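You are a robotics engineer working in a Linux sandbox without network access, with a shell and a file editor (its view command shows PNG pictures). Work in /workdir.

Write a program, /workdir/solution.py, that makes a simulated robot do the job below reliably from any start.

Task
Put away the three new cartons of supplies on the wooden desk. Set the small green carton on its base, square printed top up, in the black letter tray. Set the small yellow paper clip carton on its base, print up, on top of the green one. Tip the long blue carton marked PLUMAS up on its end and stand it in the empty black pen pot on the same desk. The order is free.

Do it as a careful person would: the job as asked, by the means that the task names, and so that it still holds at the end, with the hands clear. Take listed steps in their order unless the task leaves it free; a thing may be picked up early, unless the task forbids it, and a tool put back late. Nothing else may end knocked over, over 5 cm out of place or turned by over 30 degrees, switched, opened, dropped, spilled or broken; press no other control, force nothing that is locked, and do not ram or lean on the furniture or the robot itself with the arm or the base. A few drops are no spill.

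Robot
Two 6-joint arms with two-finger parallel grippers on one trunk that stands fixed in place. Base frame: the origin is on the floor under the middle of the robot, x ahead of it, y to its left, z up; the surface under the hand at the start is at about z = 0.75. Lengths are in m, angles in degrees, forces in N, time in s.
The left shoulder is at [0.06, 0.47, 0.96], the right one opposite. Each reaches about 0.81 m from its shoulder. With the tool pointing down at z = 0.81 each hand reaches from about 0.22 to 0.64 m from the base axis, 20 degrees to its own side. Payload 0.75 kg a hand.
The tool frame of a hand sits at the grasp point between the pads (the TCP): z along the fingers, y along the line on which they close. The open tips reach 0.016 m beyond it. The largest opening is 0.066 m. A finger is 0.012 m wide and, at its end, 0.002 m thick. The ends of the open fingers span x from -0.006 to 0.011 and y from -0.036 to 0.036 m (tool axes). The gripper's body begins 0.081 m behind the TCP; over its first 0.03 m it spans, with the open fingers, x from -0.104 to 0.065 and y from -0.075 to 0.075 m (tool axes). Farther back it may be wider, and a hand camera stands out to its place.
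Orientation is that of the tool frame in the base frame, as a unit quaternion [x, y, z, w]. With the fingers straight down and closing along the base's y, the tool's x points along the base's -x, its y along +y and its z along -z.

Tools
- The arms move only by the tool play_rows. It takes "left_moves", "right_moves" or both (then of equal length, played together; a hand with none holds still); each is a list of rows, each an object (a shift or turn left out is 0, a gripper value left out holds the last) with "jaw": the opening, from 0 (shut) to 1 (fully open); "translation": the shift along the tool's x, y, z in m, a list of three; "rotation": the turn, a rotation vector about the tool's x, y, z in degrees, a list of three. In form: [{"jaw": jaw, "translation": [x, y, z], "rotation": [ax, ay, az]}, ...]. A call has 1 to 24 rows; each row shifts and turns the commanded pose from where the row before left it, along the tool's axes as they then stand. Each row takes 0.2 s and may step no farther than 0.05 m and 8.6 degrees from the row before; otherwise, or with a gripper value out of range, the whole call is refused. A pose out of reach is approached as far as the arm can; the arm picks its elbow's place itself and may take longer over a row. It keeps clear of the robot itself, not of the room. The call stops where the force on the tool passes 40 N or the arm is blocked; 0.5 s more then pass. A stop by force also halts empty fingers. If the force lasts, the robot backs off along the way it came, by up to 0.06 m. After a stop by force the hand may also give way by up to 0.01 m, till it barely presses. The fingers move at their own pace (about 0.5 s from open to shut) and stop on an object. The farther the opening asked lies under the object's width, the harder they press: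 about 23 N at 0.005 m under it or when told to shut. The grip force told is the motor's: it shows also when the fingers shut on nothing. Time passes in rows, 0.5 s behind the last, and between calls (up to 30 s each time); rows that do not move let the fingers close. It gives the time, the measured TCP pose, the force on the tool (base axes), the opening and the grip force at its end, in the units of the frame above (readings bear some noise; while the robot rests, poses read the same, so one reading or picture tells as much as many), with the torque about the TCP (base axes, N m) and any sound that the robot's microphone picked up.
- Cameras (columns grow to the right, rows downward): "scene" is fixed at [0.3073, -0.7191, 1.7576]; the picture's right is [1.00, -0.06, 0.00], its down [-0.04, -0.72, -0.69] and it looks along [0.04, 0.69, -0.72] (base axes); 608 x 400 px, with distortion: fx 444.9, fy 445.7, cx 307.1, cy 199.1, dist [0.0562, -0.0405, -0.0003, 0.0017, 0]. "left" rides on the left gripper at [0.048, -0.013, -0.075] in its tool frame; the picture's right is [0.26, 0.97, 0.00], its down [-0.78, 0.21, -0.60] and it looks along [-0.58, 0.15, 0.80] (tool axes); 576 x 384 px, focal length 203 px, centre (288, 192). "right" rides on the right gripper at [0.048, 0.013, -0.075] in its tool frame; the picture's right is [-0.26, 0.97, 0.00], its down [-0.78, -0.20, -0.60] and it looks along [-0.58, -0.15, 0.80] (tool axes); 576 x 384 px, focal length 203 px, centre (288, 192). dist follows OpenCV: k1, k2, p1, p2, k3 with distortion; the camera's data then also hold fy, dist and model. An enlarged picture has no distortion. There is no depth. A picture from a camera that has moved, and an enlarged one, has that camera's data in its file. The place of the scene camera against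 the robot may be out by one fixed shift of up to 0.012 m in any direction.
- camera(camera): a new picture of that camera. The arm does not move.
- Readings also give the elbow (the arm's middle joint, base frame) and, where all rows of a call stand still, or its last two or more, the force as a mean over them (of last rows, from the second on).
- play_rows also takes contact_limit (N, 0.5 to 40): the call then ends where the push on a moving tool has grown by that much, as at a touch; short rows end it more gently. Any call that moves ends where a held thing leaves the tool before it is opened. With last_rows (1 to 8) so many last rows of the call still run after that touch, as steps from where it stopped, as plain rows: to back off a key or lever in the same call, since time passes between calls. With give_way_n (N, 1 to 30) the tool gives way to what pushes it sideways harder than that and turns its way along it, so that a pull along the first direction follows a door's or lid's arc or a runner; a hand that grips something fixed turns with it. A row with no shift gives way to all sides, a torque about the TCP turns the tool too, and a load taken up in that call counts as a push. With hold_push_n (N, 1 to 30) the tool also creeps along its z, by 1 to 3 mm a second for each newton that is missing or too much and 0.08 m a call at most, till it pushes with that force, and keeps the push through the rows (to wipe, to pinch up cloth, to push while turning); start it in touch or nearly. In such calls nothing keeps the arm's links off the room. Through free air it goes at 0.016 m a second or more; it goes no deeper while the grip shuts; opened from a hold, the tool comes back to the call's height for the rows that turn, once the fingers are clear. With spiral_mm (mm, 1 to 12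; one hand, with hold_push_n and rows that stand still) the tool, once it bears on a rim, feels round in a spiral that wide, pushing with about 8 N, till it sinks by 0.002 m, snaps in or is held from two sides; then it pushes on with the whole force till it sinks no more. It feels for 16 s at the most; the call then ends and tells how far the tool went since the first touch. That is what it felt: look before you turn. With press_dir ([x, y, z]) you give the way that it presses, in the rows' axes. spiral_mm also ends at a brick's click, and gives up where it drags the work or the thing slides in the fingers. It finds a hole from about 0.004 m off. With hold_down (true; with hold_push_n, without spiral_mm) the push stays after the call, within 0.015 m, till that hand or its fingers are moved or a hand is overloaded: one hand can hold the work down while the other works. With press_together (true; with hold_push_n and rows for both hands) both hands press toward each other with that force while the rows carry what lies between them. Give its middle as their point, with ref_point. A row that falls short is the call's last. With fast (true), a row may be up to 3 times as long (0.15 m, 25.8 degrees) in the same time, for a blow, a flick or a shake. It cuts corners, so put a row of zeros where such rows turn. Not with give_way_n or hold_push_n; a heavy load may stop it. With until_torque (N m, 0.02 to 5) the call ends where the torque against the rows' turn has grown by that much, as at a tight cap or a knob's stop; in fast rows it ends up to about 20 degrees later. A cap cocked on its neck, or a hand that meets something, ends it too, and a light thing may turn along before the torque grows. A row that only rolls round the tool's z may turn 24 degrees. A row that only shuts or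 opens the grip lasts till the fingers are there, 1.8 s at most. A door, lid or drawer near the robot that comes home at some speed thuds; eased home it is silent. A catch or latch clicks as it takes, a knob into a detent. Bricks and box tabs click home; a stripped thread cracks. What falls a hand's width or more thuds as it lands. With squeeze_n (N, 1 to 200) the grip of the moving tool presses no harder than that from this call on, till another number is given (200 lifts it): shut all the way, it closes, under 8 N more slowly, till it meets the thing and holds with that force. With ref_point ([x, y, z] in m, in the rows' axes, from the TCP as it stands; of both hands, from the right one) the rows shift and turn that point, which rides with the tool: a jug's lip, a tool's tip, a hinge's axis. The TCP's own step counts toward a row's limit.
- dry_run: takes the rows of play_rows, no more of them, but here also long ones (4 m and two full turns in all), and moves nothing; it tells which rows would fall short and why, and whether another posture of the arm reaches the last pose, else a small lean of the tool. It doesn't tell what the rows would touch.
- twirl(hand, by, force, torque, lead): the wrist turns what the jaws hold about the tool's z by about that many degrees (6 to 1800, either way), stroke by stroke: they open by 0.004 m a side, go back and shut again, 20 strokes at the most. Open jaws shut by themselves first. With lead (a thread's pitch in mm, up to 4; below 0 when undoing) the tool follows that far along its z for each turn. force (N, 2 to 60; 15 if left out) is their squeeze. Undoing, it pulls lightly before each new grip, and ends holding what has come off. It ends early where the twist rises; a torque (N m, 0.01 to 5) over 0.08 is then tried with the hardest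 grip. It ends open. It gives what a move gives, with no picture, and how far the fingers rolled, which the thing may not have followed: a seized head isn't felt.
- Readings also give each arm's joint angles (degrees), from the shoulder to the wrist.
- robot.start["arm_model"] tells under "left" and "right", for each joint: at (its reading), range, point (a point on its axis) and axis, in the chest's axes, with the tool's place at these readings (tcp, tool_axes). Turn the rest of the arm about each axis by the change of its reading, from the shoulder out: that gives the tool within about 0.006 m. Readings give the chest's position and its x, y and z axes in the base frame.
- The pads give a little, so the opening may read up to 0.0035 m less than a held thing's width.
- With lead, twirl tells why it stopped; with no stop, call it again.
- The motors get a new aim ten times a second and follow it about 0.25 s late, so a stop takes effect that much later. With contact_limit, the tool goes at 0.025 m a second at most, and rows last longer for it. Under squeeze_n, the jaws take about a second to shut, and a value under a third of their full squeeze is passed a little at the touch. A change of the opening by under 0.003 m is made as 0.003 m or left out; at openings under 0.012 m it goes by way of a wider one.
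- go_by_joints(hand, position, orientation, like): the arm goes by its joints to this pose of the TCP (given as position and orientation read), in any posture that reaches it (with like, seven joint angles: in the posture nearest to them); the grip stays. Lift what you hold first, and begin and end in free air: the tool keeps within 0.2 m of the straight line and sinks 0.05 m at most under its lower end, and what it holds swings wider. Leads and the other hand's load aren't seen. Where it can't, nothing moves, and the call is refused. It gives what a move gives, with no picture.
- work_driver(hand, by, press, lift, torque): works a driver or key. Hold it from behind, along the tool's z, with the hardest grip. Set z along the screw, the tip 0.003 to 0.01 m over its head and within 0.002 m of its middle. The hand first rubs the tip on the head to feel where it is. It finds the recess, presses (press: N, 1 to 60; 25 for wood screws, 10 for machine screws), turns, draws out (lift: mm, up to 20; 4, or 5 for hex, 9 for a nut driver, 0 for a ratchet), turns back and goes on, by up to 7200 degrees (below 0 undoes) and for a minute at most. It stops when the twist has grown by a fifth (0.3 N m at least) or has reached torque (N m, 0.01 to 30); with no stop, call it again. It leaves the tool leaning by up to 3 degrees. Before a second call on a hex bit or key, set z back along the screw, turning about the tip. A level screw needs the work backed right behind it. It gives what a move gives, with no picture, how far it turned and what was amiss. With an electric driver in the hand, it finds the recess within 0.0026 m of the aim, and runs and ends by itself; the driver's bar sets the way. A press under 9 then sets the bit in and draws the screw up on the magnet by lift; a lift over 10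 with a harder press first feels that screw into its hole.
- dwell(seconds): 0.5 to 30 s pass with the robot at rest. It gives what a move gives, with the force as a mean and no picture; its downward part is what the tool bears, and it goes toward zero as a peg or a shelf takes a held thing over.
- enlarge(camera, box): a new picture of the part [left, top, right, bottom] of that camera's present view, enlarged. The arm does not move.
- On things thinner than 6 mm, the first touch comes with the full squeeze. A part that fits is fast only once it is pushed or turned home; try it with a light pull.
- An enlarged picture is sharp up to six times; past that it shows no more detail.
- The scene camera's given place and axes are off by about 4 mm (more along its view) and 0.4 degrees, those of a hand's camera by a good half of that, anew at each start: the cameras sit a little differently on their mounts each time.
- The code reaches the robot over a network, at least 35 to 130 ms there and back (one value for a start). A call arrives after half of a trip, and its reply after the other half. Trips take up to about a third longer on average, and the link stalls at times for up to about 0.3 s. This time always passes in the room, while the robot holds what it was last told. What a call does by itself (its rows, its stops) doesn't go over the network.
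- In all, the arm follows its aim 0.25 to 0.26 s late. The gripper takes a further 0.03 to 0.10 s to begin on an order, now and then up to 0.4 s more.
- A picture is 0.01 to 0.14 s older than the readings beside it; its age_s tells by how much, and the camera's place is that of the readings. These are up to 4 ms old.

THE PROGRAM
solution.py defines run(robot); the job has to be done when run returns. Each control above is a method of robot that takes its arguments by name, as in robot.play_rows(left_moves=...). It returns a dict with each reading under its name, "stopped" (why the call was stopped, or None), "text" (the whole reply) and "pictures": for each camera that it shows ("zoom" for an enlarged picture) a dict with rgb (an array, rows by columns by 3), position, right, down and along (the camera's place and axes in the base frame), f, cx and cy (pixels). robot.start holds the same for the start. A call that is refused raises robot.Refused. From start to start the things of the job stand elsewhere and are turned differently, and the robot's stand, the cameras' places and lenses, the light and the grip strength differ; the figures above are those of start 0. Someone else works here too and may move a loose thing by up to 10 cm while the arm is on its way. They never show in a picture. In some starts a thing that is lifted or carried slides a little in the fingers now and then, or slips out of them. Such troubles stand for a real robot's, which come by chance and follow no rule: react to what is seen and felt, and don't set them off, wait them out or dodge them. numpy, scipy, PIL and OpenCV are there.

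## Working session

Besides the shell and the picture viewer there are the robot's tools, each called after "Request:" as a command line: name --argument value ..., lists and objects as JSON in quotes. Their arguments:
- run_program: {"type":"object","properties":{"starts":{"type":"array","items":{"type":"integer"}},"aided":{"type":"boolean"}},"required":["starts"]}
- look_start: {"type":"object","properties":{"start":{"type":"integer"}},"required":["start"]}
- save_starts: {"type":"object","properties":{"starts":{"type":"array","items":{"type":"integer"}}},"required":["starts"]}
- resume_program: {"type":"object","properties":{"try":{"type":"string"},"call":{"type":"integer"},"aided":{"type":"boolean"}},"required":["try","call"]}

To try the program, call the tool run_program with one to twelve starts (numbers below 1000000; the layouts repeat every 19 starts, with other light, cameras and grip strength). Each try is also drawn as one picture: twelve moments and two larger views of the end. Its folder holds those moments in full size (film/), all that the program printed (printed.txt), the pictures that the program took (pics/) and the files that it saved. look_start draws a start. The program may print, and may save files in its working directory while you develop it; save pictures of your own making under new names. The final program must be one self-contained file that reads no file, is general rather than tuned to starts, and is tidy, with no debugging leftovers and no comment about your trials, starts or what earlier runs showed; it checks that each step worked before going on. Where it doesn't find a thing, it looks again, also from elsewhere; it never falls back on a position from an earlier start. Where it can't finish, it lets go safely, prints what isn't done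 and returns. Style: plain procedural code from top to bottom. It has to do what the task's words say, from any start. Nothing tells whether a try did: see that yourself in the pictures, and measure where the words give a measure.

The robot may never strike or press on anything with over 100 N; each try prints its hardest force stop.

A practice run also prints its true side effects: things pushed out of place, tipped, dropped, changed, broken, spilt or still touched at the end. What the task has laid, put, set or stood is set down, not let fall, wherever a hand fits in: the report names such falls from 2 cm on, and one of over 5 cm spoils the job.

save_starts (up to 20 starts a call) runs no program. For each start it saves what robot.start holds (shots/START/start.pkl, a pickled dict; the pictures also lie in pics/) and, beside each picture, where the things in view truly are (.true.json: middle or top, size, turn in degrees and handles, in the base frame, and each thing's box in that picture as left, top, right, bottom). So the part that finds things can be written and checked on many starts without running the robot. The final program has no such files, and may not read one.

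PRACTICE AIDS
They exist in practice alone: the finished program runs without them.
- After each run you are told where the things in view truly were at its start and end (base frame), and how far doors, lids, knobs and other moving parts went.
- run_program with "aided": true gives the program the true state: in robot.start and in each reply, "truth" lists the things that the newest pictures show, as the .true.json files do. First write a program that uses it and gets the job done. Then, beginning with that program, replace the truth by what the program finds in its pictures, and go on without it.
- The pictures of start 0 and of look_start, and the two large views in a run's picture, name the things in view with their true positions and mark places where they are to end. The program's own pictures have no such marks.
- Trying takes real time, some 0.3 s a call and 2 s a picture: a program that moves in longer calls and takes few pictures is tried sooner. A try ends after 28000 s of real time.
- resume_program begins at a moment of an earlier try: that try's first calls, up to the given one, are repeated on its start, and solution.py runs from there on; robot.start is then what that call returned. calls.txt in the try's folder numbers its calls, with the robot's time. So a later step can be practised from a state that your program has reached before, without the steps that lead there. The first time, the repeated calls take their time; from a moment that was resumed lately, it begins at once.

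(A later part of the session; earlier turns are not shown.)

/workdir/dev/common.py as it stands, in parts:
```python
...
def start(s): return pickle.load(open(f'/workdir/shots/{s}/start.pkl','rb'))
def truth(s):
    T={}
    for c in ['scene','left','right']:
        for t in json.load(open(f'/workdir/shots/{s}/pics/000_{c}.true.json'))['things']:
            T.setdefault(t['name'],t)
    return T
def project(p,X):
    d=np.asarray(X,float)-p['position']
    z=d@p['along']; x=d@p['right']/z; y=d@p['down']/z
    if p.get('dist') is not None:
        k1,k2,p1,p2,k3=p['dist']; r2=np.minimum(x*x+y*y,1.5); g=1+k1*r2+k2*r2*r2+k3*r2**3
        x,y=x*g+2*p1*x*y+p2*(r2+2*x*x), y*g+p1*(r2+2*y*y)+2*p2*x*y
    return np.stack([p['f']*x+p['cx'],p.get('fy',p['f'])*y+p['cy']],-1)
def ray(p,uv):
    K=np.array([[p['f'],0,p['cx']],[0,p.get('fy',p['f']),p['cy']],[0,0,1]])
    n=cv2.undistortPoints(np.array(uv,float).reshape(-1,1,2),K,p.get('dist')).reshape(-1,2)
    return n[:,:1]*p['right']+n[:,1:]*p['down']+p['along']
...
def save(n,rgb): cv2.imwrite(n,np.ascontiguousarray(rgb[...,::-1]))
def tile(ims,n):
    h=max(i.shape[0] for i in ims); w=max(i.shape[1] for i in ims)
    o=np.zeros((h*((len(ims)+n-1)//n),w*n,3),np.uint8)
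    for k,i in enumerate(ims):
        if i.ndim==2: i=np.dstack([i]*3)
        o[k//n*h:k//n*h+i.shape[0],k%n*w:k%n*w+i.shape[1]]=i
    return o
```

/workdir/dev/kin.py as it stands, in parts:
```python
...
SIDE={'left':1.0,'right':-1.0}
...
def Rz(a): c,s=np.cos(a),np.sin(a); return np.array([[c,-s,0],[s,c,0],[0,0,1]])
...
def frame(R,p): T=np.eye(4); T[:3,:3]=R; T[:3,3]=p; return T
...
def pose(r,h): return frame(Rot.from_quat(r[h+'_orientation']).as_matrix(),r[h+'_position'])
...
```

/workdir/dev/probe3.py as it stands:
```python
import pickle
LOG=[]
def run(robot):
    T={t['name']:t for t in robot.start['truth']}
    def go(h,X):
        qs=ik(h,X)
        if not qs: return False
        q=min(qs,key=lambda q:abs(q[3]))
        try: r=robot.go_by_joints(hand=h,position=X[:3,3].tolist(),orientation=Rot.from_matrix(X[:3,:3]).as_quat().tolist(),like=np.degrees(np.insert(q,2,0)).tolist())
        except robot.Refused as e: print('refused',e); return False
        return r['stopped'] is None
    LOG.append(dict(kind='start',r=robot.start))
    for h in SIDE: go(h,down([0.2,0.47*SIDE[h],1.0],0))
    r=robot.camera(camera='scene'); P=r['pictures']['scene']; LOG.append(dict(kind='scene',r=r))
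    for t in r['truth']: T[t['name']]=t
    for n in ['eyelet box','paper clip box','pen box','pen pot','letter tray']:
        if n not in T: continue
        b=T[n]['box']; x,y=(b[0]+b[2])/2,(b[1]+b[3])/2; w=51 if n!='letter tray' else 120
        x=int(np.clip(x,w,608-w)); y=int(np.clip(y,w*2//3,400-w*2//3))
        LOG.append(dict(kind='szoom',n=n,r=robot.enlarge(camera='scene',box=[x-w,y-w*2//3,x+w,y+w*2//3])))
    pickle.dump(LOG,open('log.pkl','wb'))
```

Request:
run_program --starts '[2,3,4,5,6,7,10,12,13,16]' --aided true

```text
start 2: the program crashed; ended at 4 s after 3 calls; force stops 0; side effects: none; picture: runs/004_start2/film.png
truly, at the start (base frame, m): eyelet box middle [0.383, -0.117, 0.77], turned 15.0 degrees; letter tray middle [0.695, -0.296, 0.782], turned 45.0 degrees; paper clip box middle [0.323, -0.283, 0.763], turned -47.0 degrees; pen box middle [0.421, 0.407, 0.762], turned 175.0 degrees; pen pot middle [0.741, 0.468, 0.799], turned 62.0 degrees; notepad middle [0.398, 0.172, 0.754], turned -9.0 degrees; desk phone zero key middle [0.611, 0.148, 0.788], slid to -0.0 (shut 0.0, open 0.002); desk phone nine key middle [0.627, 0.126, 0.794], slid to -0.0 (shut 0.0, open 0.002)
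truly, at the end (base frame, m): eyelet box middle [0.383, -0.117, 0.77], turned 15.0 degrees; letter tray middle [0.695, -0.296, 0.782], turned 45.0 degrees; paper clip box middle [0.323, -0.283, 0.763], turned -47.0 degrees; pen box middle [0.421, 0.407, 0.762], turned 175.0 degrees; pen pot middle [0.741, 0.468, 0.799], turned 62.0 degrees; computer mouse middle [0.372, 0.522, 0.769], turned -97.0 degrees; notepad middle [0.398, 0.172, 0.754], turned -9.0 degrees
truly, parts that move: desk phone zero key slides from 0 (shut) to 2 (open) mm: -0 at the start, -0 to -0 on the way, -0 at the end; desk phone nine key slides from 0 (shut) to 2 (open) mm: -0 at the start, -0 to -0 on the way, -0 at the end
Traceback (most recent call last):
  File "solution.py", line 45, in run
    b=T[n]['box']; x,y=(b[0]+b[2])/2,(b[1]+b[3])/2; w=51 if n!='letter tray' else 120
      ~~~~^^^^^^^
KeyError: 'box'

start 3: the program crashed; ended at 4 s after 3 calls; force stops 0; side effects: none; picture: runs/004_start3/film.png
truly, at the start (base frame, m): eyelet box middle [0.274, -0.182, 0.77], turned 13.0 degrees; letter tray middle [0.57, -0.353, 0.782], turned 106.0 degrees; paper clip box middle [0.282, -0.398, 0.763], turned 155.0 degrees; pen box middle [0.557, 0.402, 0.762], turned 9.0 degrees; pen pot middle [0.711, 0.408, 0.799], turned 166.0 degrees; notepad middle [0.342, 0.086, 0.754], turned -14.0 degrees; desk phone zero key middle [0.553, 0.046, 0.788], slid to -0.0 (shut 0.0, open 0.002); handset middle [0.61, 0.133, 0.816], turned -103.0 degrees; desk phone nine key middle [0.566, 0.022, 0.794], slid to -0.0 (shut 0.0, open 0.002); desk phone middle [0.602, 0.07, 0.793], turned -104.0 degrees; computer mouse middle [0.344, 0.436, 0.769], turned -102.0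 degrees
truly, at the end (base frame, m): eyelet box middle [0.274, -0.182, 0.77], turned 13.0 degrees; letter tray middle [0.57, -0.353, 0.782], turned 106.0 degrees; paper clip box middle [0.282, -0.398, 0.763], turned 155.0 degrees; pen box middle [0.557, 0.402, 0.762], turned 9.0 degrees; pen pot middle [0.711, 0.408, 0.799], turned 166.0 degrees; computer mouse middle [0.344, 0.436, 0.769], turned -102.0 degrees; keyboard middle [0.343, 0.735, 0.763], turned -92.0 degrees; print computer print key middle [0.469, 0.667, 0.77], slid to -0.0 (shut 0.0, open 0.003); print computer middle [0.531, 0.743, 0.931], turned -94.0 degrees
truly, parts that move: desk phone zero key slides from 0 (shut) to 2 (open) mm: -0 at the start, -0 to -0 on the way, -0 at the end; desk phone nine key slides from 0 (shut) to 2 (open) mm: -0 at the start, -0 to -0 on the way, -0 at the end; print computer print key slides from 0 (shut) to 3 (open) mm: -0 at the start, -0 to -0 on the way, -0 at the end
Traceback (most recent call last):
  File "solution.py", line 45, in run
    b=T[n]['box']; x,y=(b[0]+b[2])/2,(b[1]+b[3])/2; w=51 if n!='letter tray' else 120
      ~~~~^^^^^^^
KeyError: 'box'

start 4: the program crashed; ended at 5 s after 3 calls; force stops 0; side effects: none; picture: runs/004_start4/film.png
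truly, at the start (base frame, m): eyelet box middle [0.475, -0.285, 0.77], turned -178.0 degrees; letter tray middle [0.733, -0.331, 0.782], turned -123.0 degrees; paper clip box middle [0.37, -0.352, 0.763], turned 70.0 degrees; pen box middle [0.592, 0.356, 0.762], turned -100.0 degrees; pen pot middle [0.707, 0.313, 0.799], turned -105.0 degrees; notepad middle [0.445, 0.099, 0.754], turned -11.0 degrees
truly, at the end (base frame, m): eyelet box middle [0.475, -0.285, 0.77], turned -178.0 degrees; letter tray middle [0.733, -0.331, 0.782], turned -123.0 degrees; paper clip box middle [0.37, -0.352, 0.763], turned 70.0 degrees; pen box middle [0.592, 0.356, 0.762], turned -100.0 degrees; pen pot middle [0.707, 0.313, 0.799], turned -105.0 degrees; computer mouse middle [0.43, 0.449, 0.769], turned -99.0 degrees
Traceback (most recent call last):
  File "solution.py", line 45, in run
    b=T[n]['box']; x,y=(b[0]+b[2])/2,(b[1]+b[3])/2; w=51 if n!='letter tray' else 120
      ~~~~^^^^^^^
KeyError: 'box'

start 5: the program crashed; ended at 4 s after 3 calls; force stops 0; side effects: none; picture: runs/004_start5/film.png
truly, at the start (base frame, m): eyelet box middle [0.33, -0.126, 0.77], turned -95.0 degrees; letter tray middle [0.67, -0.274, 0.782], turned 64.0 degrees; paper clip box middle [0.4, -0.366, 0.763], turned -57.0 degrees; pen box middle [0.551, 0.415, 0.762], turned -11.0 degrees; pen pot middle [0.697, 0.353, 0.799], turned -176.0 degrees; notepad middle [0.335, 0.154, 0.754], turned -5.0 degrees; desk phone zero key middle [0.549, 0.146, 0.788], slid to -0.0 (shut 0.0, open 0.002); desk phone nine key middle [0.566, 0.125, 0.794], slid to -0.0 (shut 0.0, open 0.002); handset middle [0.592, 0.241, 0.816], turned -95.0 degrees; desk phone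 middle [0.594, 0.178, 0.793], turned -95.0 degrees
truly, at the end (base frame, m): eyelet box middle [0.33, -0.126, 0.77], turned -95.0 degrees; letter tray middle [0.67, -0.274, 0.782], turned 64.0 degrees; paper clip box middle [0.4, -0.366, 0.763], turned -57.0 degrees; pen box middle [0.551, 0.415, 0.762], turned -11.0 degrees; pen pot middle [0.697, 0.353, 0.799], turned -176.0 degrees; computer mouse middle [0.283, 0.5, 0.769], turned -93.0 degrees; print computer print key middle [0.371, 0.746, 0.77], slid to -0.0 (shut 0.0, open 0.003); keyboard middle [0.236, 0.793, 0.763], turned -83.0 degrees; print computer middle [0.421, 0.83, 0.931], turned -85.0 degrees; notepad middle [0.335, 0.154, 0.754], turned -5.0 degrees
truly, parts that move: desk phone zero key slides from 0 (shut) to 2 (open) mm: -0 at the start, -0 to -0 on the way, -0 at the end; desk phone nine key slides from 0 (shut) to 2 (open) mm: -0 at the start, -0 to -0 on the way, -0 at the end; print computer print key slides from 0 (shut) to 3 (open) mm: -0 at the start, -0 to -0 on the way, -0 at the end
Traceback (most recent call last):
  File "solution.py", line 45, in run
    b=T[n]['box']; x,y=(b[0]+b[2])/2,(b[1]+b[3])/2; w=51 if n!='letter tray' else 120
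      ~~~~^^^^^^^
KeyError: 'box'

start 6: the program crashed; ended at 4 s after 3 calls; force stops 0; side effects: none; picture: runs/004_start6/film.png
truly, at the start (base frame, m): eyelet box middle [0.26, -0.245, 0.77], turned 137.0 degrees; letter tray middle [0.685, -0.287, 0.782], turned 137.0 degrees; paper clip box middle [0.352, -0.286, 0.763], turned 82.0 degrees; pen box middle [0.562, 0.331, 0.762], turned 156.0 degrees; pen pot middle [0.738, 0.349, 0.799], turned 134.0 degrees; notepad middle [0.339, 0.144, 0.754], turned -10.0 degrees; desk phone zero key middle [0.551, 0.116, 0.788], slid to -0.0 (shut 0.0, open 0.002); desk phone nine key middle [0.566, 0.093, 0.794], slid to -0.0 (shut 0.0, open 0.002); handset middle [0.603, 0.207, 0.816], turned -100.0 degrees
truly, at the end (base frame, m): eyelet box middle [0.26, -0.245, 0.77], turned 137.0 degrees; letter tray middle [0.685, -0.287, 0.782], turned 137.0 degrees; paper clip box middle [0.352, -0.286, 0.763], turned 82.0 degrees; pen box middle [0.562, 0.331, 0.762], turned 156.0 degrees; pen pot middle [0.738, 0.349, 0.799], turned 134.0 degrees; computer mouse middle [0.32, 0.494, 0.769], turned -98.0 degrees; notepad middle [0.339, 0.144, 0.754], turned -10.0 degrees
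truly, parts that move: desk phone zero key slides from 0 (shut) to 2 (open) mm: -0 at the start, -0 to -0 on the way, -0 at the end; desk phone nine key slides from 0 (shut) to 2 (open) mm: -0 at the start, -0 to -0 on the way, -0 at the end
Traceback (most recent call last):
  File "solution.py", line 45, in run
    b=T[n]['box']; x,y=(b[0]+b[2])/2,(b[1]+b[3])/2; w=51 if n!='letter tray' else 120
      ~~~~^^^^^^^
KeyError: 'box'

start 7: the program crashed; ended at 4 s after 3 calls; force stops 0; side effects: none; picture: runs/004_start7/film.png
truly, at the start (base frame, m): eyelet box middle [0.337, -0.124, 0.77], turned -157.0 degrees; letter tray middle [0.656, -0.307, 0.782], turned -121.0 degrees; paper clip box middle [0.36, -0.215, 0.763], turned 72.0 degrees; pen box middle [0.39, 0.39, 0.762], turned 159.0 degrees; pen pot middle [0.769, 0.37, 0.799], turned 9.0 degrees; notepad middle [0.35, 0.149, 0.754], turned -6.0 degrees; desk phone zero key middle [0.564, 0.136, 0.788], slid to -0.0 (shut 0.0, open 0.002); desk phone nine key middle [0.581, 0.115, 0.794], slid to -0.0 (shut 0.0, open 0.002); handset middle [0.61, 0.231, 0.816], turned -96.0 degrees
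truly, at the end (base frame, m): eyelet box middle [0.337, -0.124, 0.77], turned -157.0 degrees; letter tray middle [0.656, -0.307, 0.782], turned -121.0 degrees; paper clip box middle [0.36, -0.215, 0.763], turned 72.0 degrees; pen box middle [0.39, 0.39, 0.762], turned 159.0 degrees; pen pot middle [0.769, 0.37, 0.799], turned 9.0 degrees; computer mouse middle [0.306, 0.497, 0.769], turned -94.0 degrees; notepad middle [0.35, 0.149, 0.754], turned -6.0 degrees
truly, parts that move: desk phone zero key slides from 0 (shut) to 2 (open) mm: -0 at the start, -0 to -0 on the way, -0 at the end; desk phone nine key slides from 0 (shut) to 2 (open) mm: -0 at the start, -0 to -0 on the way, -0 at the end
Traceback (most recent call last):
  File "solution.py", line 45, in run
    b=T[n]['box']; x,y=(b[0]+b[2])/2,(b[1]+b[3])/2; w=51 if n!='letter tray' else 120
      ~~~~^^^^^^^
KeyError: 'box'

start 10: the program crashed; ended at 5 s after 3 calls; force stops 0; side effects: none; picture: runs/004_start10/film.png
truly, at the start (base frame, m): eyelet box middle [0.247, -0.293, 0.77], turned 53.0 degrees; letter tray middle [0.647, -0.466, 0.782], turned -75.0 degrees; paper clip box middle [0.353, -0.433, 0.763], turned 108.0 degrees; pen box middle [0.586, 0.285, 0.762], turned 113.0 degrees; pen pot middle [0.758, 0.243, 0.799], turned 105.0 degrees; notepad middle [0.412, 0.005, 0.754], turned -14.0 degrees; desk phone zero key middle [0.622, -0.039, 0.788], slid to -0.0 (shut 0.0, open 0.002); desk phone nine key middle [0.635, -0.063, 0.794], slid to -0.0 (shut 0.0, open 0.002); handset middle [0.681, 0.048, 0.816], turned -104.0 degrees; desk phone middle [0.671, -0.015, 0.793], turned -104.0 degrees; computer mouse middle [0.419, 0.355, 0.769], turned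 -102.0 degrees
truly, at the end (base frame, m): eyelet box middle [0.247, -0.293, 0.77], turned 53.0 degrees; letter tray middle [0.647, -0.466, 0.782], turned -75.0 degrees; paper clip box middle [0.353, -0.433, 0.763], turned 108.0 degrees; pen box middle [0.586, 0.285, 0.762], turned 113.0 degrees; pen pot middle [0.758, 0.243, 0.799], turned 105.0 degrees; computer mouse middle [0.419, 0.355, 0.769], turned -102.0 degrees; keyboard middle [0.326, 0.713, 0.763], turned -92.0 degrees; print computer print key middle [0.451, 0.644, 0.77], slid to -0.0 (shut 0.0, open 0.003); print computer middle [0.515, 0.719, 0.931], turned -94.0 degrees
truly, parts that move: desk phone zero key slides from 0 (shut) to 2 (open) mm: -0 at the start, -0 to -0 on the way, -0 at the end; desk phone nine key slides from 0 (shut) to 2 (open) mm: -0 at the start, -0 to -0 on the way, -0 at the end; print computer print key slides from 0 (shut) to 3 (open) mm: -0 at the start, -0 to -0 on the way, -0 at the end
Traceback (most recent call last):
  File "solution.py", line 45, in run
    b=T[n]['box']; x,y=(b[0]+b[2])/2,(b[1]+b[3])/2; w=51 if n!='letter tray' else 120
      ~~~~^^^^^^^
KeyError: 'box'

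start 12: the program crashed; ended at 3 s after 3 calls; force stops 0; side effects: none; picture: runs/004_start12/film.png
truly, at the start (base frame, m): eyelet box middle [0.299, 0.117, 0.77], turned 129.0 degrees; letter tray middle [0.728, 0.275, 0.782], turned 68.0 degrees; paper clip box middle [0.489, 0.023, 0.763], turned 92.0 degrees; pen box middle [0.073, 0.639, 0.762], turned -71.0 degrees; pen pot middle [0.108, 0.793, 0.799], turned -58.0 degrees; handset middle [0.301, 0.588, 0.816], turned -49.0 degrees; desk phone zero key middle [0.338, 0.49, 0.788], slid to -0.0 (shut 0.0, open 0.002); notepad middle [0.182, 0.343, 0.754], turned 41.0 degrees; desk phone nine key middle [0.366, 0.487, 0.794], slid to -0.0 (shut 0.0, open 0.002); desk phone middle [0.347, 0.544, 0.793], turned -49.0 degrees
truly, at the end (base frame, m): eyelet box middle [0.299, 0.117, 0.77], turned 129.0 degrees; letter tray middle [0.728, 0.275, 0.782], turned 68.0 degrees; paper clip box middle [0.489, 0.023, 0.763], turned 92.0 degrees; pen box middle [0.073, 0.639, 0.762], turned -71.0 degrees; pen pot middle [0.108, 0.793, 0.799], turned -58.0 degrees; handset middle [0.301, 0.588, 0.816], turned -49.0 degrees; desk phone zero key middle [0.338, 0.49, 0.788], slid to -0.0 (shut 0.0, open 0.002); desk phone nine key middle [0.366, 0.487, 0.794], slid to -0.0 (shut 0.0, open 0.002); notepad middle [0.182, 0.343, 0.754], turned 41.0 degrees; desk phone middle [0.347, 0.544, 0.793], turned -49.0 degrees
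truly, parts that move: desk phone zero key slides from 0 (shut) to 2 (open) mm: -0 at the start, -0 to -0 on the way, -0 at the end; desk phone nine key slides from 0 (shut) to 2 (open) mm: -0 at the start, -0 to -0 on the way, -0 at the end
Traceback (most recent call last):
  File "solution.py", line 45, in run
    b=T[n]['box']; x,y=(b[0]+b[2])/2,(b[1]+b[3])/2; w=51 if n!='letter tray' else 120
      ~~~~^^^^^^^
KeyError: 'box'

start 13: the program crashed; ended at 4 s after 3 calls; force stops 0; side effects: none; picture: runs/004_start13/film.png
truly, at the start (base frame, m): eyelet box middle [0.339, -0.178, 0.77], turned 141.0 degrees; letter tray middle [0.678, -0.319, 0.782], turned -4.0 degrees; paper clip box middle [0.443, -0.314, 0.763], turned -81.0 degrees; pen box middle [0.565, 0.349, 0.762], turned 87.0 degrees; pen pot middle [0.769, 0.249, 0.799], turned -125.0 degrees; notepad middle [0.46, 0.06, 0.754], turned -11.0 degrees
truly, at the end (base frame, m): eyelet box middle [0.339, -0.178, 0.77], turned 141.0 degrees; letter tray middle [0.678, -0.319, 0.782], turned -4.0 degrees; paper clip box middle [0.443, -0.314, 0.763], turned -81.0 degrees; pen box middle [0.565, 0.349, 0.762], turned 87.0 degrees; pen pot middle [0.769, 0.249, 0.799], turned -125.0 degrees; computer mouse middle [0.445, 0.41, 0.769], turned -99.0 degrees; keyboard middle [0.335, 0.762, 0.763], turned -89.0 degrees; print computer print key middle [0.464, 0.7, 0.77], slid to -0.0 (shut 0.0, open 0.003); print computer middle [0.523, 0.779, 0.931], turned -91.0 degrees
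truly, parts that move: print computer print key slides from 0 (shut) to 3 (open) mm: -0 at the start, -0 to -0 on the way, -0 at the end
Traceback (most recent call last):
  File "solution.py", line 45, in run
    b=T[n]['box']; x,y=(b[0]+b[2])/2,(b[1]+b[3])/2; w=51 if n!='letter tray' else 120
      ~~~~^^^^^^^
KeyError: 'box'

start 16: the program crashed; ended at 4 s after 3 calls; force stops 0; side effects: none; picture: runs/004_start16/film.png
truly, at the start (base frame, m): eyelet box middle [0.272, -0.145, 0.77], turned -133.0 degrees; letter tray middle [0.64, -0.332, 0.782], turned 101.0 degrees; paper clip box middle [0.374, -0.381, 0.763], turned -30.0 degrees; pen box middle [0.504, 0.423, 0.762], turned -54.0 degrees; pen pot middle [0.763, 0.29, 0.799], turned 133.0 degrees; notepad middle [0.334, 0.094, 0.754], turned -15.0 degrees; desk phone zero key middle [0.543, 0.049, 0.788], slid to -0.0 (shut 0.0, open 0.002); desk phone nine key middle [0.557, 0.025, 0.794], slid to -0.0 (shut 0.0, open 0.002); handset middle [0.603, 0.136, 0.816], turned -105.0 degrees; desk phone middle [0.593, 0.073, 0.793], turned -105.0 degrees
truly, at the end (base frame, m): eyelet box middle [0.272, -0.145, 0.77], turned -133.0 degrees; letter tray middle [0.64, -0.332, 0.782], turned 101.0 degrees; paper clip box middle [0.374, -0.381, 0.763], turned -30.0 degrees; pen box middle [0.504, 0.423, 0.762], turned -54.0 degrees; pen pot middle [0.763, 0.29, 0.799], turned 133.0 degrees; computer mouse middle [0.343, 0.444, 0.769], turned -103.0 degrees
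truly, parts that move: desk phone zero key slides from 0 (shut) to 2 (open) mm: -0 at the start, -0 to -0 on the way, -0 at the end; desk phone nine key slides from 0 (shut) to 2 (open) mm: -0 at the start, -0 to -0 on the way, -0 at the end
Traceback (most recent call last):
  File "solution.py", line 45, in run
    b=T[n]['box']; x,y=(b[0]+b[2])/2,(b[1]+b[3])/2; w=51 if n!='letter tray' else 120
      ~~~~^^^^^^^
KeyError: 'box'
```

```bash
cd /workdir/dev; python3 - <<'E'
s=open('probe3.py').read()
s=s.replace("b=T[n]['box']; x,y=(b[0]+b[2])/2,(b[1]+b[3])/2; w","d=np.array(T[n]['centre'])-P['position']; x=P['f']*(d@P['right'])/(d@P['along'])+P['cx']; y=P['f']*(d@P['down'])/(d@P['along'])+P['cy']; w")
open('probe3.py','w').write(s)
E
cat kin.py probe3.py > ../solution.py
```

```text
(no output)
```

Request:
run_program --starts '[6,14,17]' --aided true

```text
start 6: the program ran to its end; ended at 5 s after 8 calls; force stops 0; side effects: none; picture: runs/005_start6/film.png
truly, at the start (base frame, m): eyelet box middle [0.26, -0.245, 0.77], turned 137.0 degrees; letter tray middle [0.685, -0.287, 0.782], turned 137.0 degrees; paper clip box middle [0.352, -0.286, 0.763], turned 82.0 degrees; pen box middle [0.562, 0.331, 0.762], turned 156.0 degrees; pen pot middle [0.738, 0.349, 0.799], turned 134.0 degrees; notepad middle [0.339, 0.144, 0.754], turned -10.0 degrees; desk phone zero key middle [0.551, 0.116, 0.788], slid to -0.0 (shut 0.0, open 0.002); desk phone nine key middle [0.566, 0.093, 0.794], slid to -0.0 (shut 0.0, open 0.002); handset middle [0.603, 0.207, 0.816], turned -100.0 degrees
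truly, at the end (base frame, m): eyelet box middle [0.26, -0.245, 0.77], turned 137.0 degrees; letter tray middle [0.685, -0.287, 0.782], turned 137.0 degrees; paper clip box middle [0.352, -0.286, 0.763], turned 82.0 degrees; pen box middle [0.562, 0.331, 0.762], turned 156.0 degrees; pen pot middle [0.738, 0.349, 0.799], turned 134.0 degrees; computer mouse middle [0.32, 0.494, 0.769], turned -98.0 degrees; notepad middle [0.339, 0.144, 0.754], turned -10.0 degrees
truly, parts that move: desk phone zero key slides from 0 (shut) to 2 (open) mm: -0 at the start, -0 to -0 on the way, -0 at the end; desk phone nine key slides from 0 (shut) to 2 (open) mm: -0 at the start, -0 to -0 on the way, -0 at the end

start 14: the program ran to its end; ended at 5 s after 8 calls; force stops 0; side effects: none; picture: runs/005_start14/film.png
truly, at the start (base frame, m): eyelet box middle [0.467, -0.359, 0.77], turned 85.0 degrees; letter tray middle [0.731, -0.414, 0.782], turned 89.0 degrees; paper clip box middle [0.328, -0.332, 0.763], turned -34.0 degrees; pen box middle [0.603, 0.371, 0.762], turned 110.0 degrees; pen pot middle [0.742, 0.254, 0.799], turned -164.0 degrees; notepad middle [0.401, 0.022, 0.754], turned -7.0 degrees; desk phone zero key middle [0.614, 0.008, 0.788], slid to -0.0 (shut 0.0, open 0.002); desk phone nine key middle [0.631, -0.014, 0.794], slid to -0.0 (shut 0.0, open 0.002); handset middle [0.661, 0.102, 0.816], turned -96.0 degrees; desk phone middle [0.66, 0.038, 0.793], turned -97.0 degrees; computer mouse middle [0.36, 0.37, 0.769], turned -95.0 degrees
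truly, at the end (base frame, m): eyelet box middle [0.467, -0.359, 0.77], turned 85.0 degrees; letter tray middle [0.731, -0.414, 0.782], turned 89.0 degrees; paper clip box middle [0.328, -0.332, 0.763], turned -34.0 degrees; pen box middle [0.603, 0.371, 0.762], turned 110.0 degrees; pen pot middle [0.742, 0.254, 0.799], turned -164.0 degrees; computer mouse middle [0.36, 0.37, 0.769], turned -95.0 degrees
truly, parts that move: desk phone zero key slides from 0 (shut) to 2 (open) mm: -0 at the start, -0 to -0 on the way, -0 at the end; desk phone nine key slides from 0 (shut) to 2 (open) mm: -0 at the start, -0 to -0 on the way, -0 at the end

start 17: the program ran to its end; ended at 3 s after 8 calls; force stops 0; side effects: none; picture: runs/005_start17/film.png
truly, at the start (base frame, m): eyelet box middle [0.46, 0.191, 0.77], turned 43.0 degrees; letter tray middle [0.771, 0.348, 0.782], turned 32.0 degrees; paper clip box middle [0.401, 0.104, 0.763], turned 180.0 degrees; pen box middle [0.075, 0.704, 0.762], turned -31.0 degrees; pen pot middle [0.25, 0.874, 0.799], turned 175.0 degrees; notepad middle [0.196, 0.367, 0.754], turned 40.0 degrees; desk phone zero key middle [0.354, 0.511, 0.788], slid to -0.0 (shut 0.0, open 0.002); handset middle [0.319, 0.609, 0.816], turned -50.0 degrees; desk phone nine key middle [0.382, 0.507, 0.794], slid to -0.0 (shut 0.0, open 0.002); desk phone middle [0.365, 0.564, 0.793], turned -50.0 degrees; computer mouse middle [-0.082, 0.569, 0.769], turned -48.0 degrees
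truly, at the end (base frame, m): eyelet box middle [0.46, 0.191, 0.77], turned 43.0 degrees; letter tray middle [0.771, 0.348, 0.782], turned 32.0 degrees; paper clip box middle [0.401, 0.104, 0.763], turned 180.0 degrees; pen box middle [0.075, 0.704, 0.762], turned -31.0 degrees; pen pot middle [0.25, 0.874, 0.799], turned 175.0 degrees; handset middle [0.319, 0.609, 0.816], turned -50.0 degrees; notepad middle [0.196, 0.367, 0.754], turned 40.0 degrees; desk phone zero key middle [0.354, 0.511, 0.788], slid to -0.0 (shut 0.0, open 0.002); desk phone nine key middle [0.382, 0.507, 0.794], slid to -0.0 (shut 0.0, open 0.002); desk phone middle [0.365, 0.564, 0.793], turned -50.0 degrees; computer mouse middle [-0.082, 0.569, 0.769], turned -48.0 degrees
truly, parts that move: desk phone zero key slides from 0 (shut) to 2 (open) mm: -0 at the start, -0 to -0 on the way, -0 at the end; desk phone nine key slides from 0 (shut) to 2 (open) mm: -0 at the start, -0 to -0 on the way, -0 at the end
```

```bash
cd /workdir/dev; python3 - <<'E'
from common import *
import glob
ims=[]
for d in sorted(glob.glob('../runs/005_*')):
    L=pickle.load(open(d+'/log.pkl','rb'))
    ims+=[e['r']['pictures']['zoom']['rgb'] for e in L if e['kind']=='szoom' and e['n']!='letter tray']
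save('../m.png',cv2.resize(tile(ims,4),None,fx=0.75,fy=0.75,interpolation=cv2.INTER_AREA))
E
```

```text
(no output)
```

View /workdir/m.png

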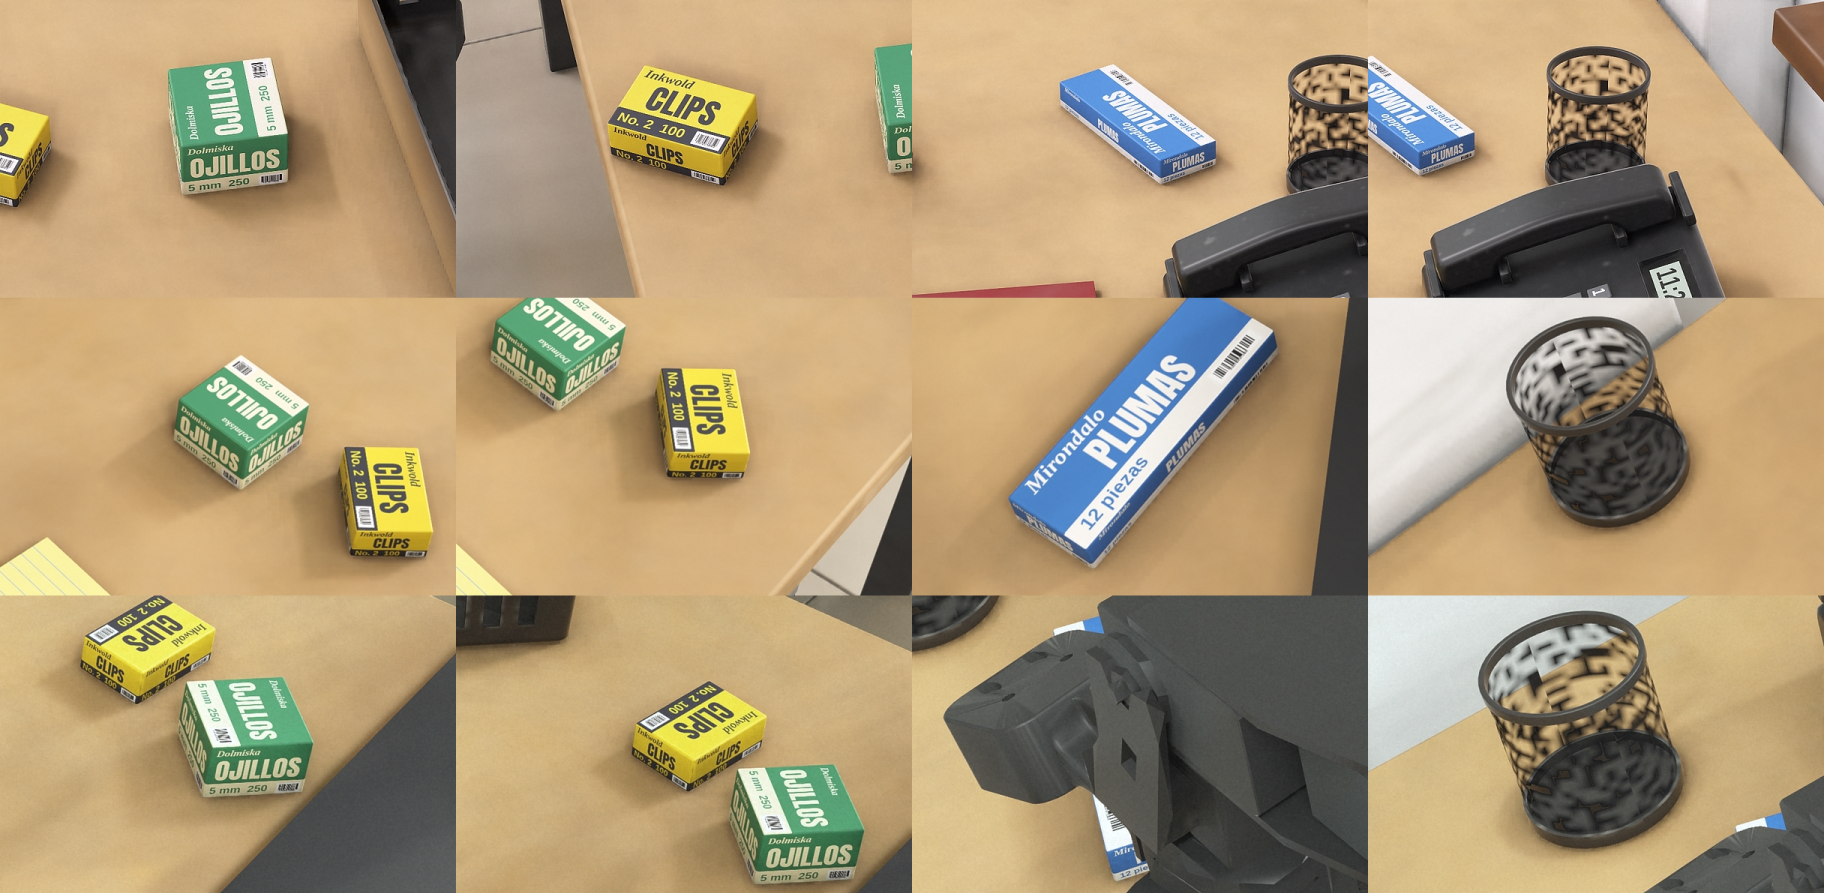

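```bash
cd /workdir/dev; python3 - <<'E'
from common import *; from kin import *
np.set_printoptions(precision=4,suppress=True,linewidth=160)
ims=[]
for h in SIDE:
    M=[];
    for s in range(19):
        d=start(s); p=d['pictures'][h]; g=p['rgb'].max(2).astype(float); M.append(g<90)
        if s<2:
            T=pose(d,h); print(h,T[:3,:3].T@(p['position']-T[:3,3]),T[:3,:3].T@p['right'],T[:3,:3].T@p['down'],T[:3,:3].T@p['along'])
    m=(np.mean(M,0)*255).astype(np.uint8); ims.append(cv2.resize(m,None,fx=1.6,fy=1.6))
    crops=[]
    for s in [0,1,2,3,5,7,9,10,11,13]:
        p=start(s)['pictures'][h]['rgb'].copy(); c=cv2.resize(p[115:205,190:390],None,fx=1.84,fy=1.84,interpolation=cv2.INTER_CUBIC)
        c[:,::37]=(255,0,0); c[::37]=(255,0,0); crops.append(c)
    if h=='right': cr=tile(crops,5)
a=tile(ims,2); o=np.zeros((a.shape[0]+cr.shape[0],max(a.shape[1],cr.shape[1]),3),np.uint8); o[:a.shape[0],:a.shape[1]]=a; o[a.shape[0]:,:cr.shape[1]]=cr
save('../m.png',o)
E
```

```text
left [ 0.0473 -0.0129 -0.0742] [ 0.2563  0.9665 -0.0004] [-0.7745  0.2052 -0.5984] [-0.5782  0.1538  0.8013]
left [ 0.0474 -0.0131 -0.074 ] [ 0.256   0.9668 -0.0008] [-0.7754  0.2047 -0.5974] [-0.5773  0.1535  0.802 ]
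right [ 0.0486  0.0117 -0.0744] [-0.2543  0.9671  0.0015] [-0.7765 -0.2032 -0.5964] [-0.5764 -0.1528  0.8027]
right [ 0.0482  0.0116 -0.0745] [-0.2577  0.9662  0.0008] [-0.7755 -0.2062 -0.5966] [-0.5763 -0.1544  0.8025]
```

View /workdir/m.png

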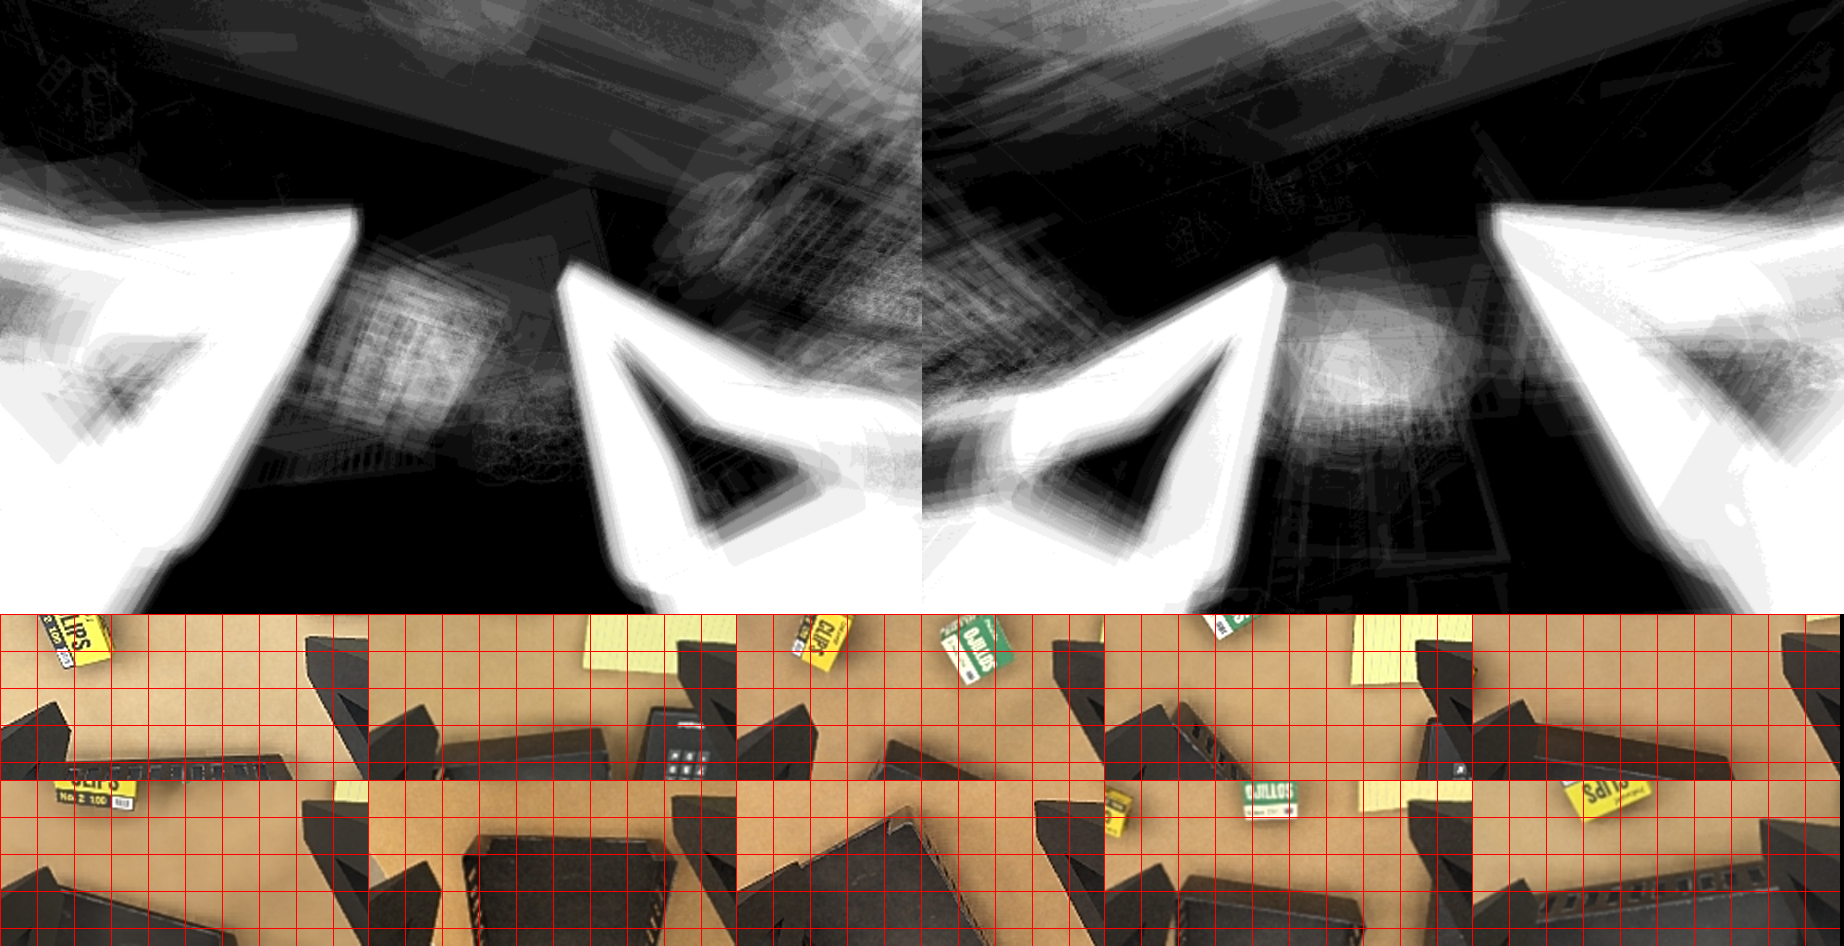

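```bash
cd /workdir/dev; cat > a3.py <<'E'
from common import *; from kin import *
from scipy.optimize import least_squares
from scipy.ndimage import map_coordinates
np.set_printoptions(precision=4,suppress=True,linewidth=160)
def toolcam(d,h):
    p=d['pictures'][h]; T=pose(d,h); R=T[:3,:3].T
    return dict(p,position=R@(p['position']-T[:3,3]),right=R@p['right'],down=R@p['down'],along=R@p['along'])
c=toolcam(start(0),'right')
def tri(a,b):
    m=np.array([1,-1,1]); A=np.zeros((3,3));v=np.zeros(3)
    for d,o in ((ray(c,a)[0]*m,c['position']*m),(ray(c,b)[0],c['position'])):
        d=d/np.linalg.norm(d); M=np.eye(3)-np.outer(d,d); A+=M; v+=M@o
    return np.linalg.solve(A,v)
def onpad(uv,y): d=ray(c,uv)[0]; return c['position']+d*(y-c['position'][1])/d[1]
print(tri((221,165),(357,129)),tri((228.7,180),(358,150)))
for uv in [(221,165),(228.7,180),(191,356),(105,227),(214,200),(195,335)]: print(uv,onpad(uv,-0.033))
for uv in [(357,129),(358,150),(461,333),(499,132),(385,160),(480,335)]: print(uv,onpad(uv,0.033))
ims=[]
for s,h in ((9,'right'),(8,'right')):
    p=start(s)['pictures'][h]['rgb']; ims.append(cv2.resize((255*(p/255.)**0.45).astype(np.uint8),None,fx=1.6,fy=1.6,interpolation=cv2.INTER_CUBIC))
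save('../m.png',tile(ims,2))
E
python3 a3.py
```

```text
[0.0099 0.0333 0.0147] [0.0007 0.0329 0.0137]
(221, 165) [ 0.0096 -0.033   0.0139]
(228.7, 180) [ 0.0005 -0.033   0.0138]
(191, 356) [-0.0134 -0.033  -0.0562]
(105, 227) [ 0.0284 -0.033  -0.0451]
(214, 200) [ 0.0039 -0.033  -0.0068]
(195, 335) [-0.0122 -0.033  -0.0514]
(357, 129) [0.0111 0.033  0.0136]
(358, 150) [0.0005 0.033  0.0141]
(461, 333) [-0.005   0.033  -0.0588]
(499, 132) [ 0.0343  0.033  -0.0515]
(385, 160) [ 0.0127  0.033  -0.0185]
(480, 335) [ 0.0016  0.033  -0.0612]
```

View /workdir/m.png

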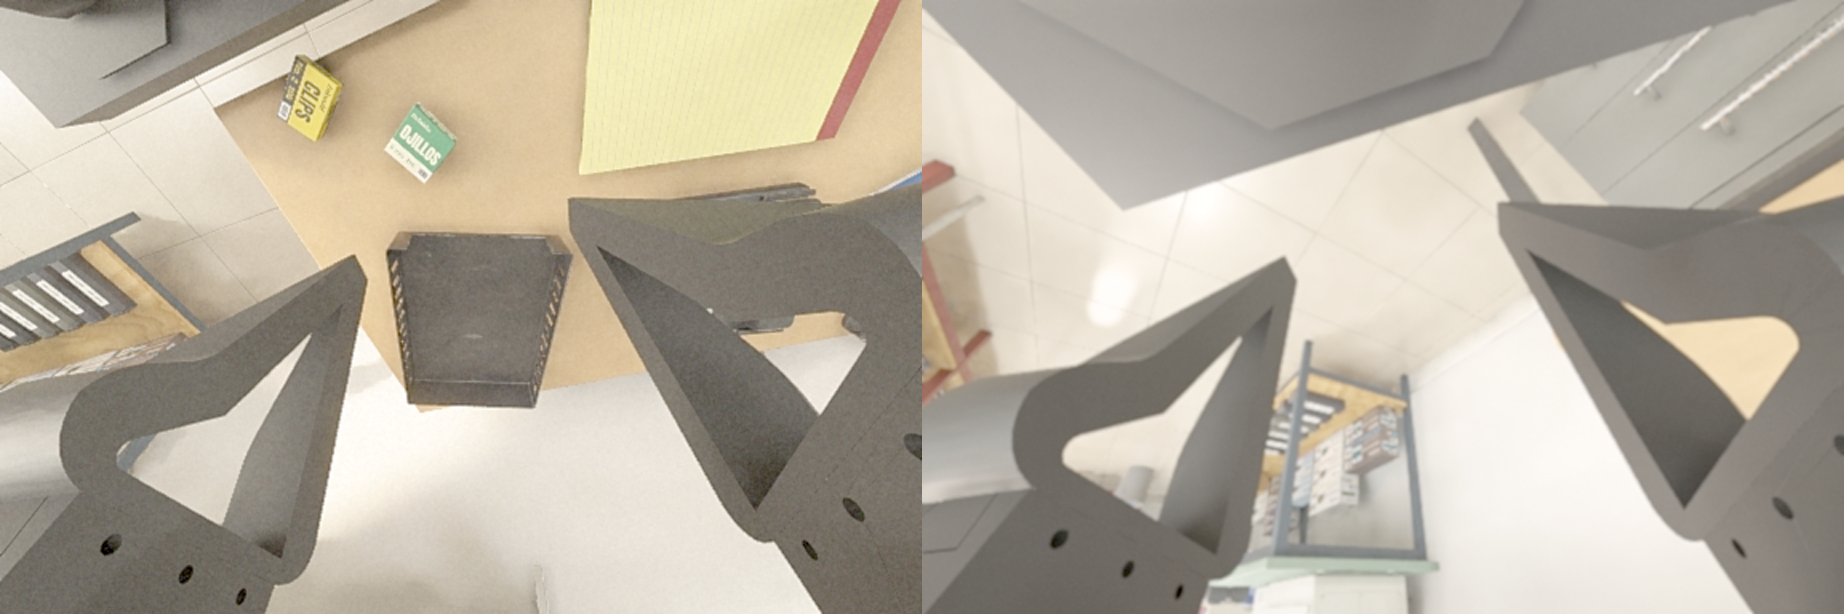

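```bash
cd /workdir/dev; cat > vis0.py <<'E'
from common import *; from kin import *
from scipy.optimize import least_squares
import glob
SIZE={'eyelet box':np.array([.06,.06,.04]),'paper clip box':np.array([.07,.048,.026]),'pen box':np.array([.155,.055,.024])}
# face: normal, rightwards, downwards
FACES=[((0,0,1),(1,0,0),(0,-1,0),0),((0,-1,0),(1,0,0),(0,0,-1),1),((0,1,0),(-1,0,0),(0,0,-1),1),((1,0,0),(0,1,0),(0,0,-1),2),((-1,0,0),(0,-1,0),(0,0,-1),2)]
def raster(size,f,step,margin=0):
    n,r,d=[np.array(v,float) for v in f[:3]]; w,h=abs(r)@size,abs(d)@size
    u,v=np.meshgrid((np.arange(round((w+2*margin)/step))+.5)*step-w/2-margin,(np.arange(round((h+2*margin)/step))+.5)*step-h/2-margin)
    return n*size/2+u[...,None]*r+v[...,None]*d
def rect(p,T,G,img=None):
    uv=(project(p,G@T[:3,:3].T+T[:3,3])-.5).astype(np.float32)
    return cv2.remap(p['rgb'] if img is None else img,uv[...,0],uv[...,1],cv2.INTER_LINEAR)
E
cat > a4.py <<'E'
from vis0 import *
out={}; ims=[]
for n,s,pts in [('eyelet box',14,[(167,69),(271,58),(287,134),(179,148)]),('paper clip box',14,[(188,65),(301,94),(268,152),(153,117)]),('pen box',17,[(96,202),(180,254),(365,29)])]:
    L=pickle.load(open(f'../runs/005_start{s}/log.pkl','rb')); p=[e for e in L if e.get('n')==n][0]['r']['pictures']['zoom']; t=truth(s)[n]
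    C=np.array([[a,b,1] for a in(-1,1) for b in(-1,1)])*SIZE[n]/2; pts=np.array(pts)/0.75
    def mk(x): return frame(Rz(x[2]),[x[0],x[1],t['centre'][2]])
    best=None
    for dx in np.arange(-.03,.031,.01):
      for dy in np.arange(-.03,.031,.01):
        def res(x):
            T=mk(x); uv=project(p,C@T[:3,:3].T+T[:3,3]); k=np.linalg.norm(uv[None]-pts[:,None],axis=2).argmin(1); return (uv[k]-pts).ravel()
        r=least_squares(res,[t['centre'][0]+dx,t['centre'][1]+dy,np.radians(t['yaw'])])
        if best is None or r.cost<best.cost-1e-6: best=r
    print(n,best.x,t['centre'],np.degrees(best.x[2]),t['yaw'],best.fun.round(1))
    T=mk(best.x); out[n]=(p,T)
    ims.append(rect(p,T,raster(SIZE[n],FACES[0],0.0003,0.003)))
pickle.dump(out,open('boot.pkl','wb')); save('../m.png',tile(ims,3))
E
python3 a4.py
```

```text
eyelet box [ 0.46981028 -0.33679968  1.4691338 ] [0.467, -0.359, 0.77] 84.17516647628247 85.0 [ 0.9  1.4 -0.9  0.7 -1.1  0.1  1.1 -2. ]
paper clip box [ 0.33044309 -0.30721985 -0.5892361 ] [0.328, -0.332, 0.763] -33.76074172731933 -34.0 [ 3.3 -2.3 -0.4 -2.8 -2.9 -0.6  0.   5.6]
pen box [ 0.09134703  0.70125581 -0.53001788] [0.075, 0.704, 0.762] -30.367787574851192 -31.0 [ 5.  -0.4 -0.9 -3.2 -4.3  4.6]
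```

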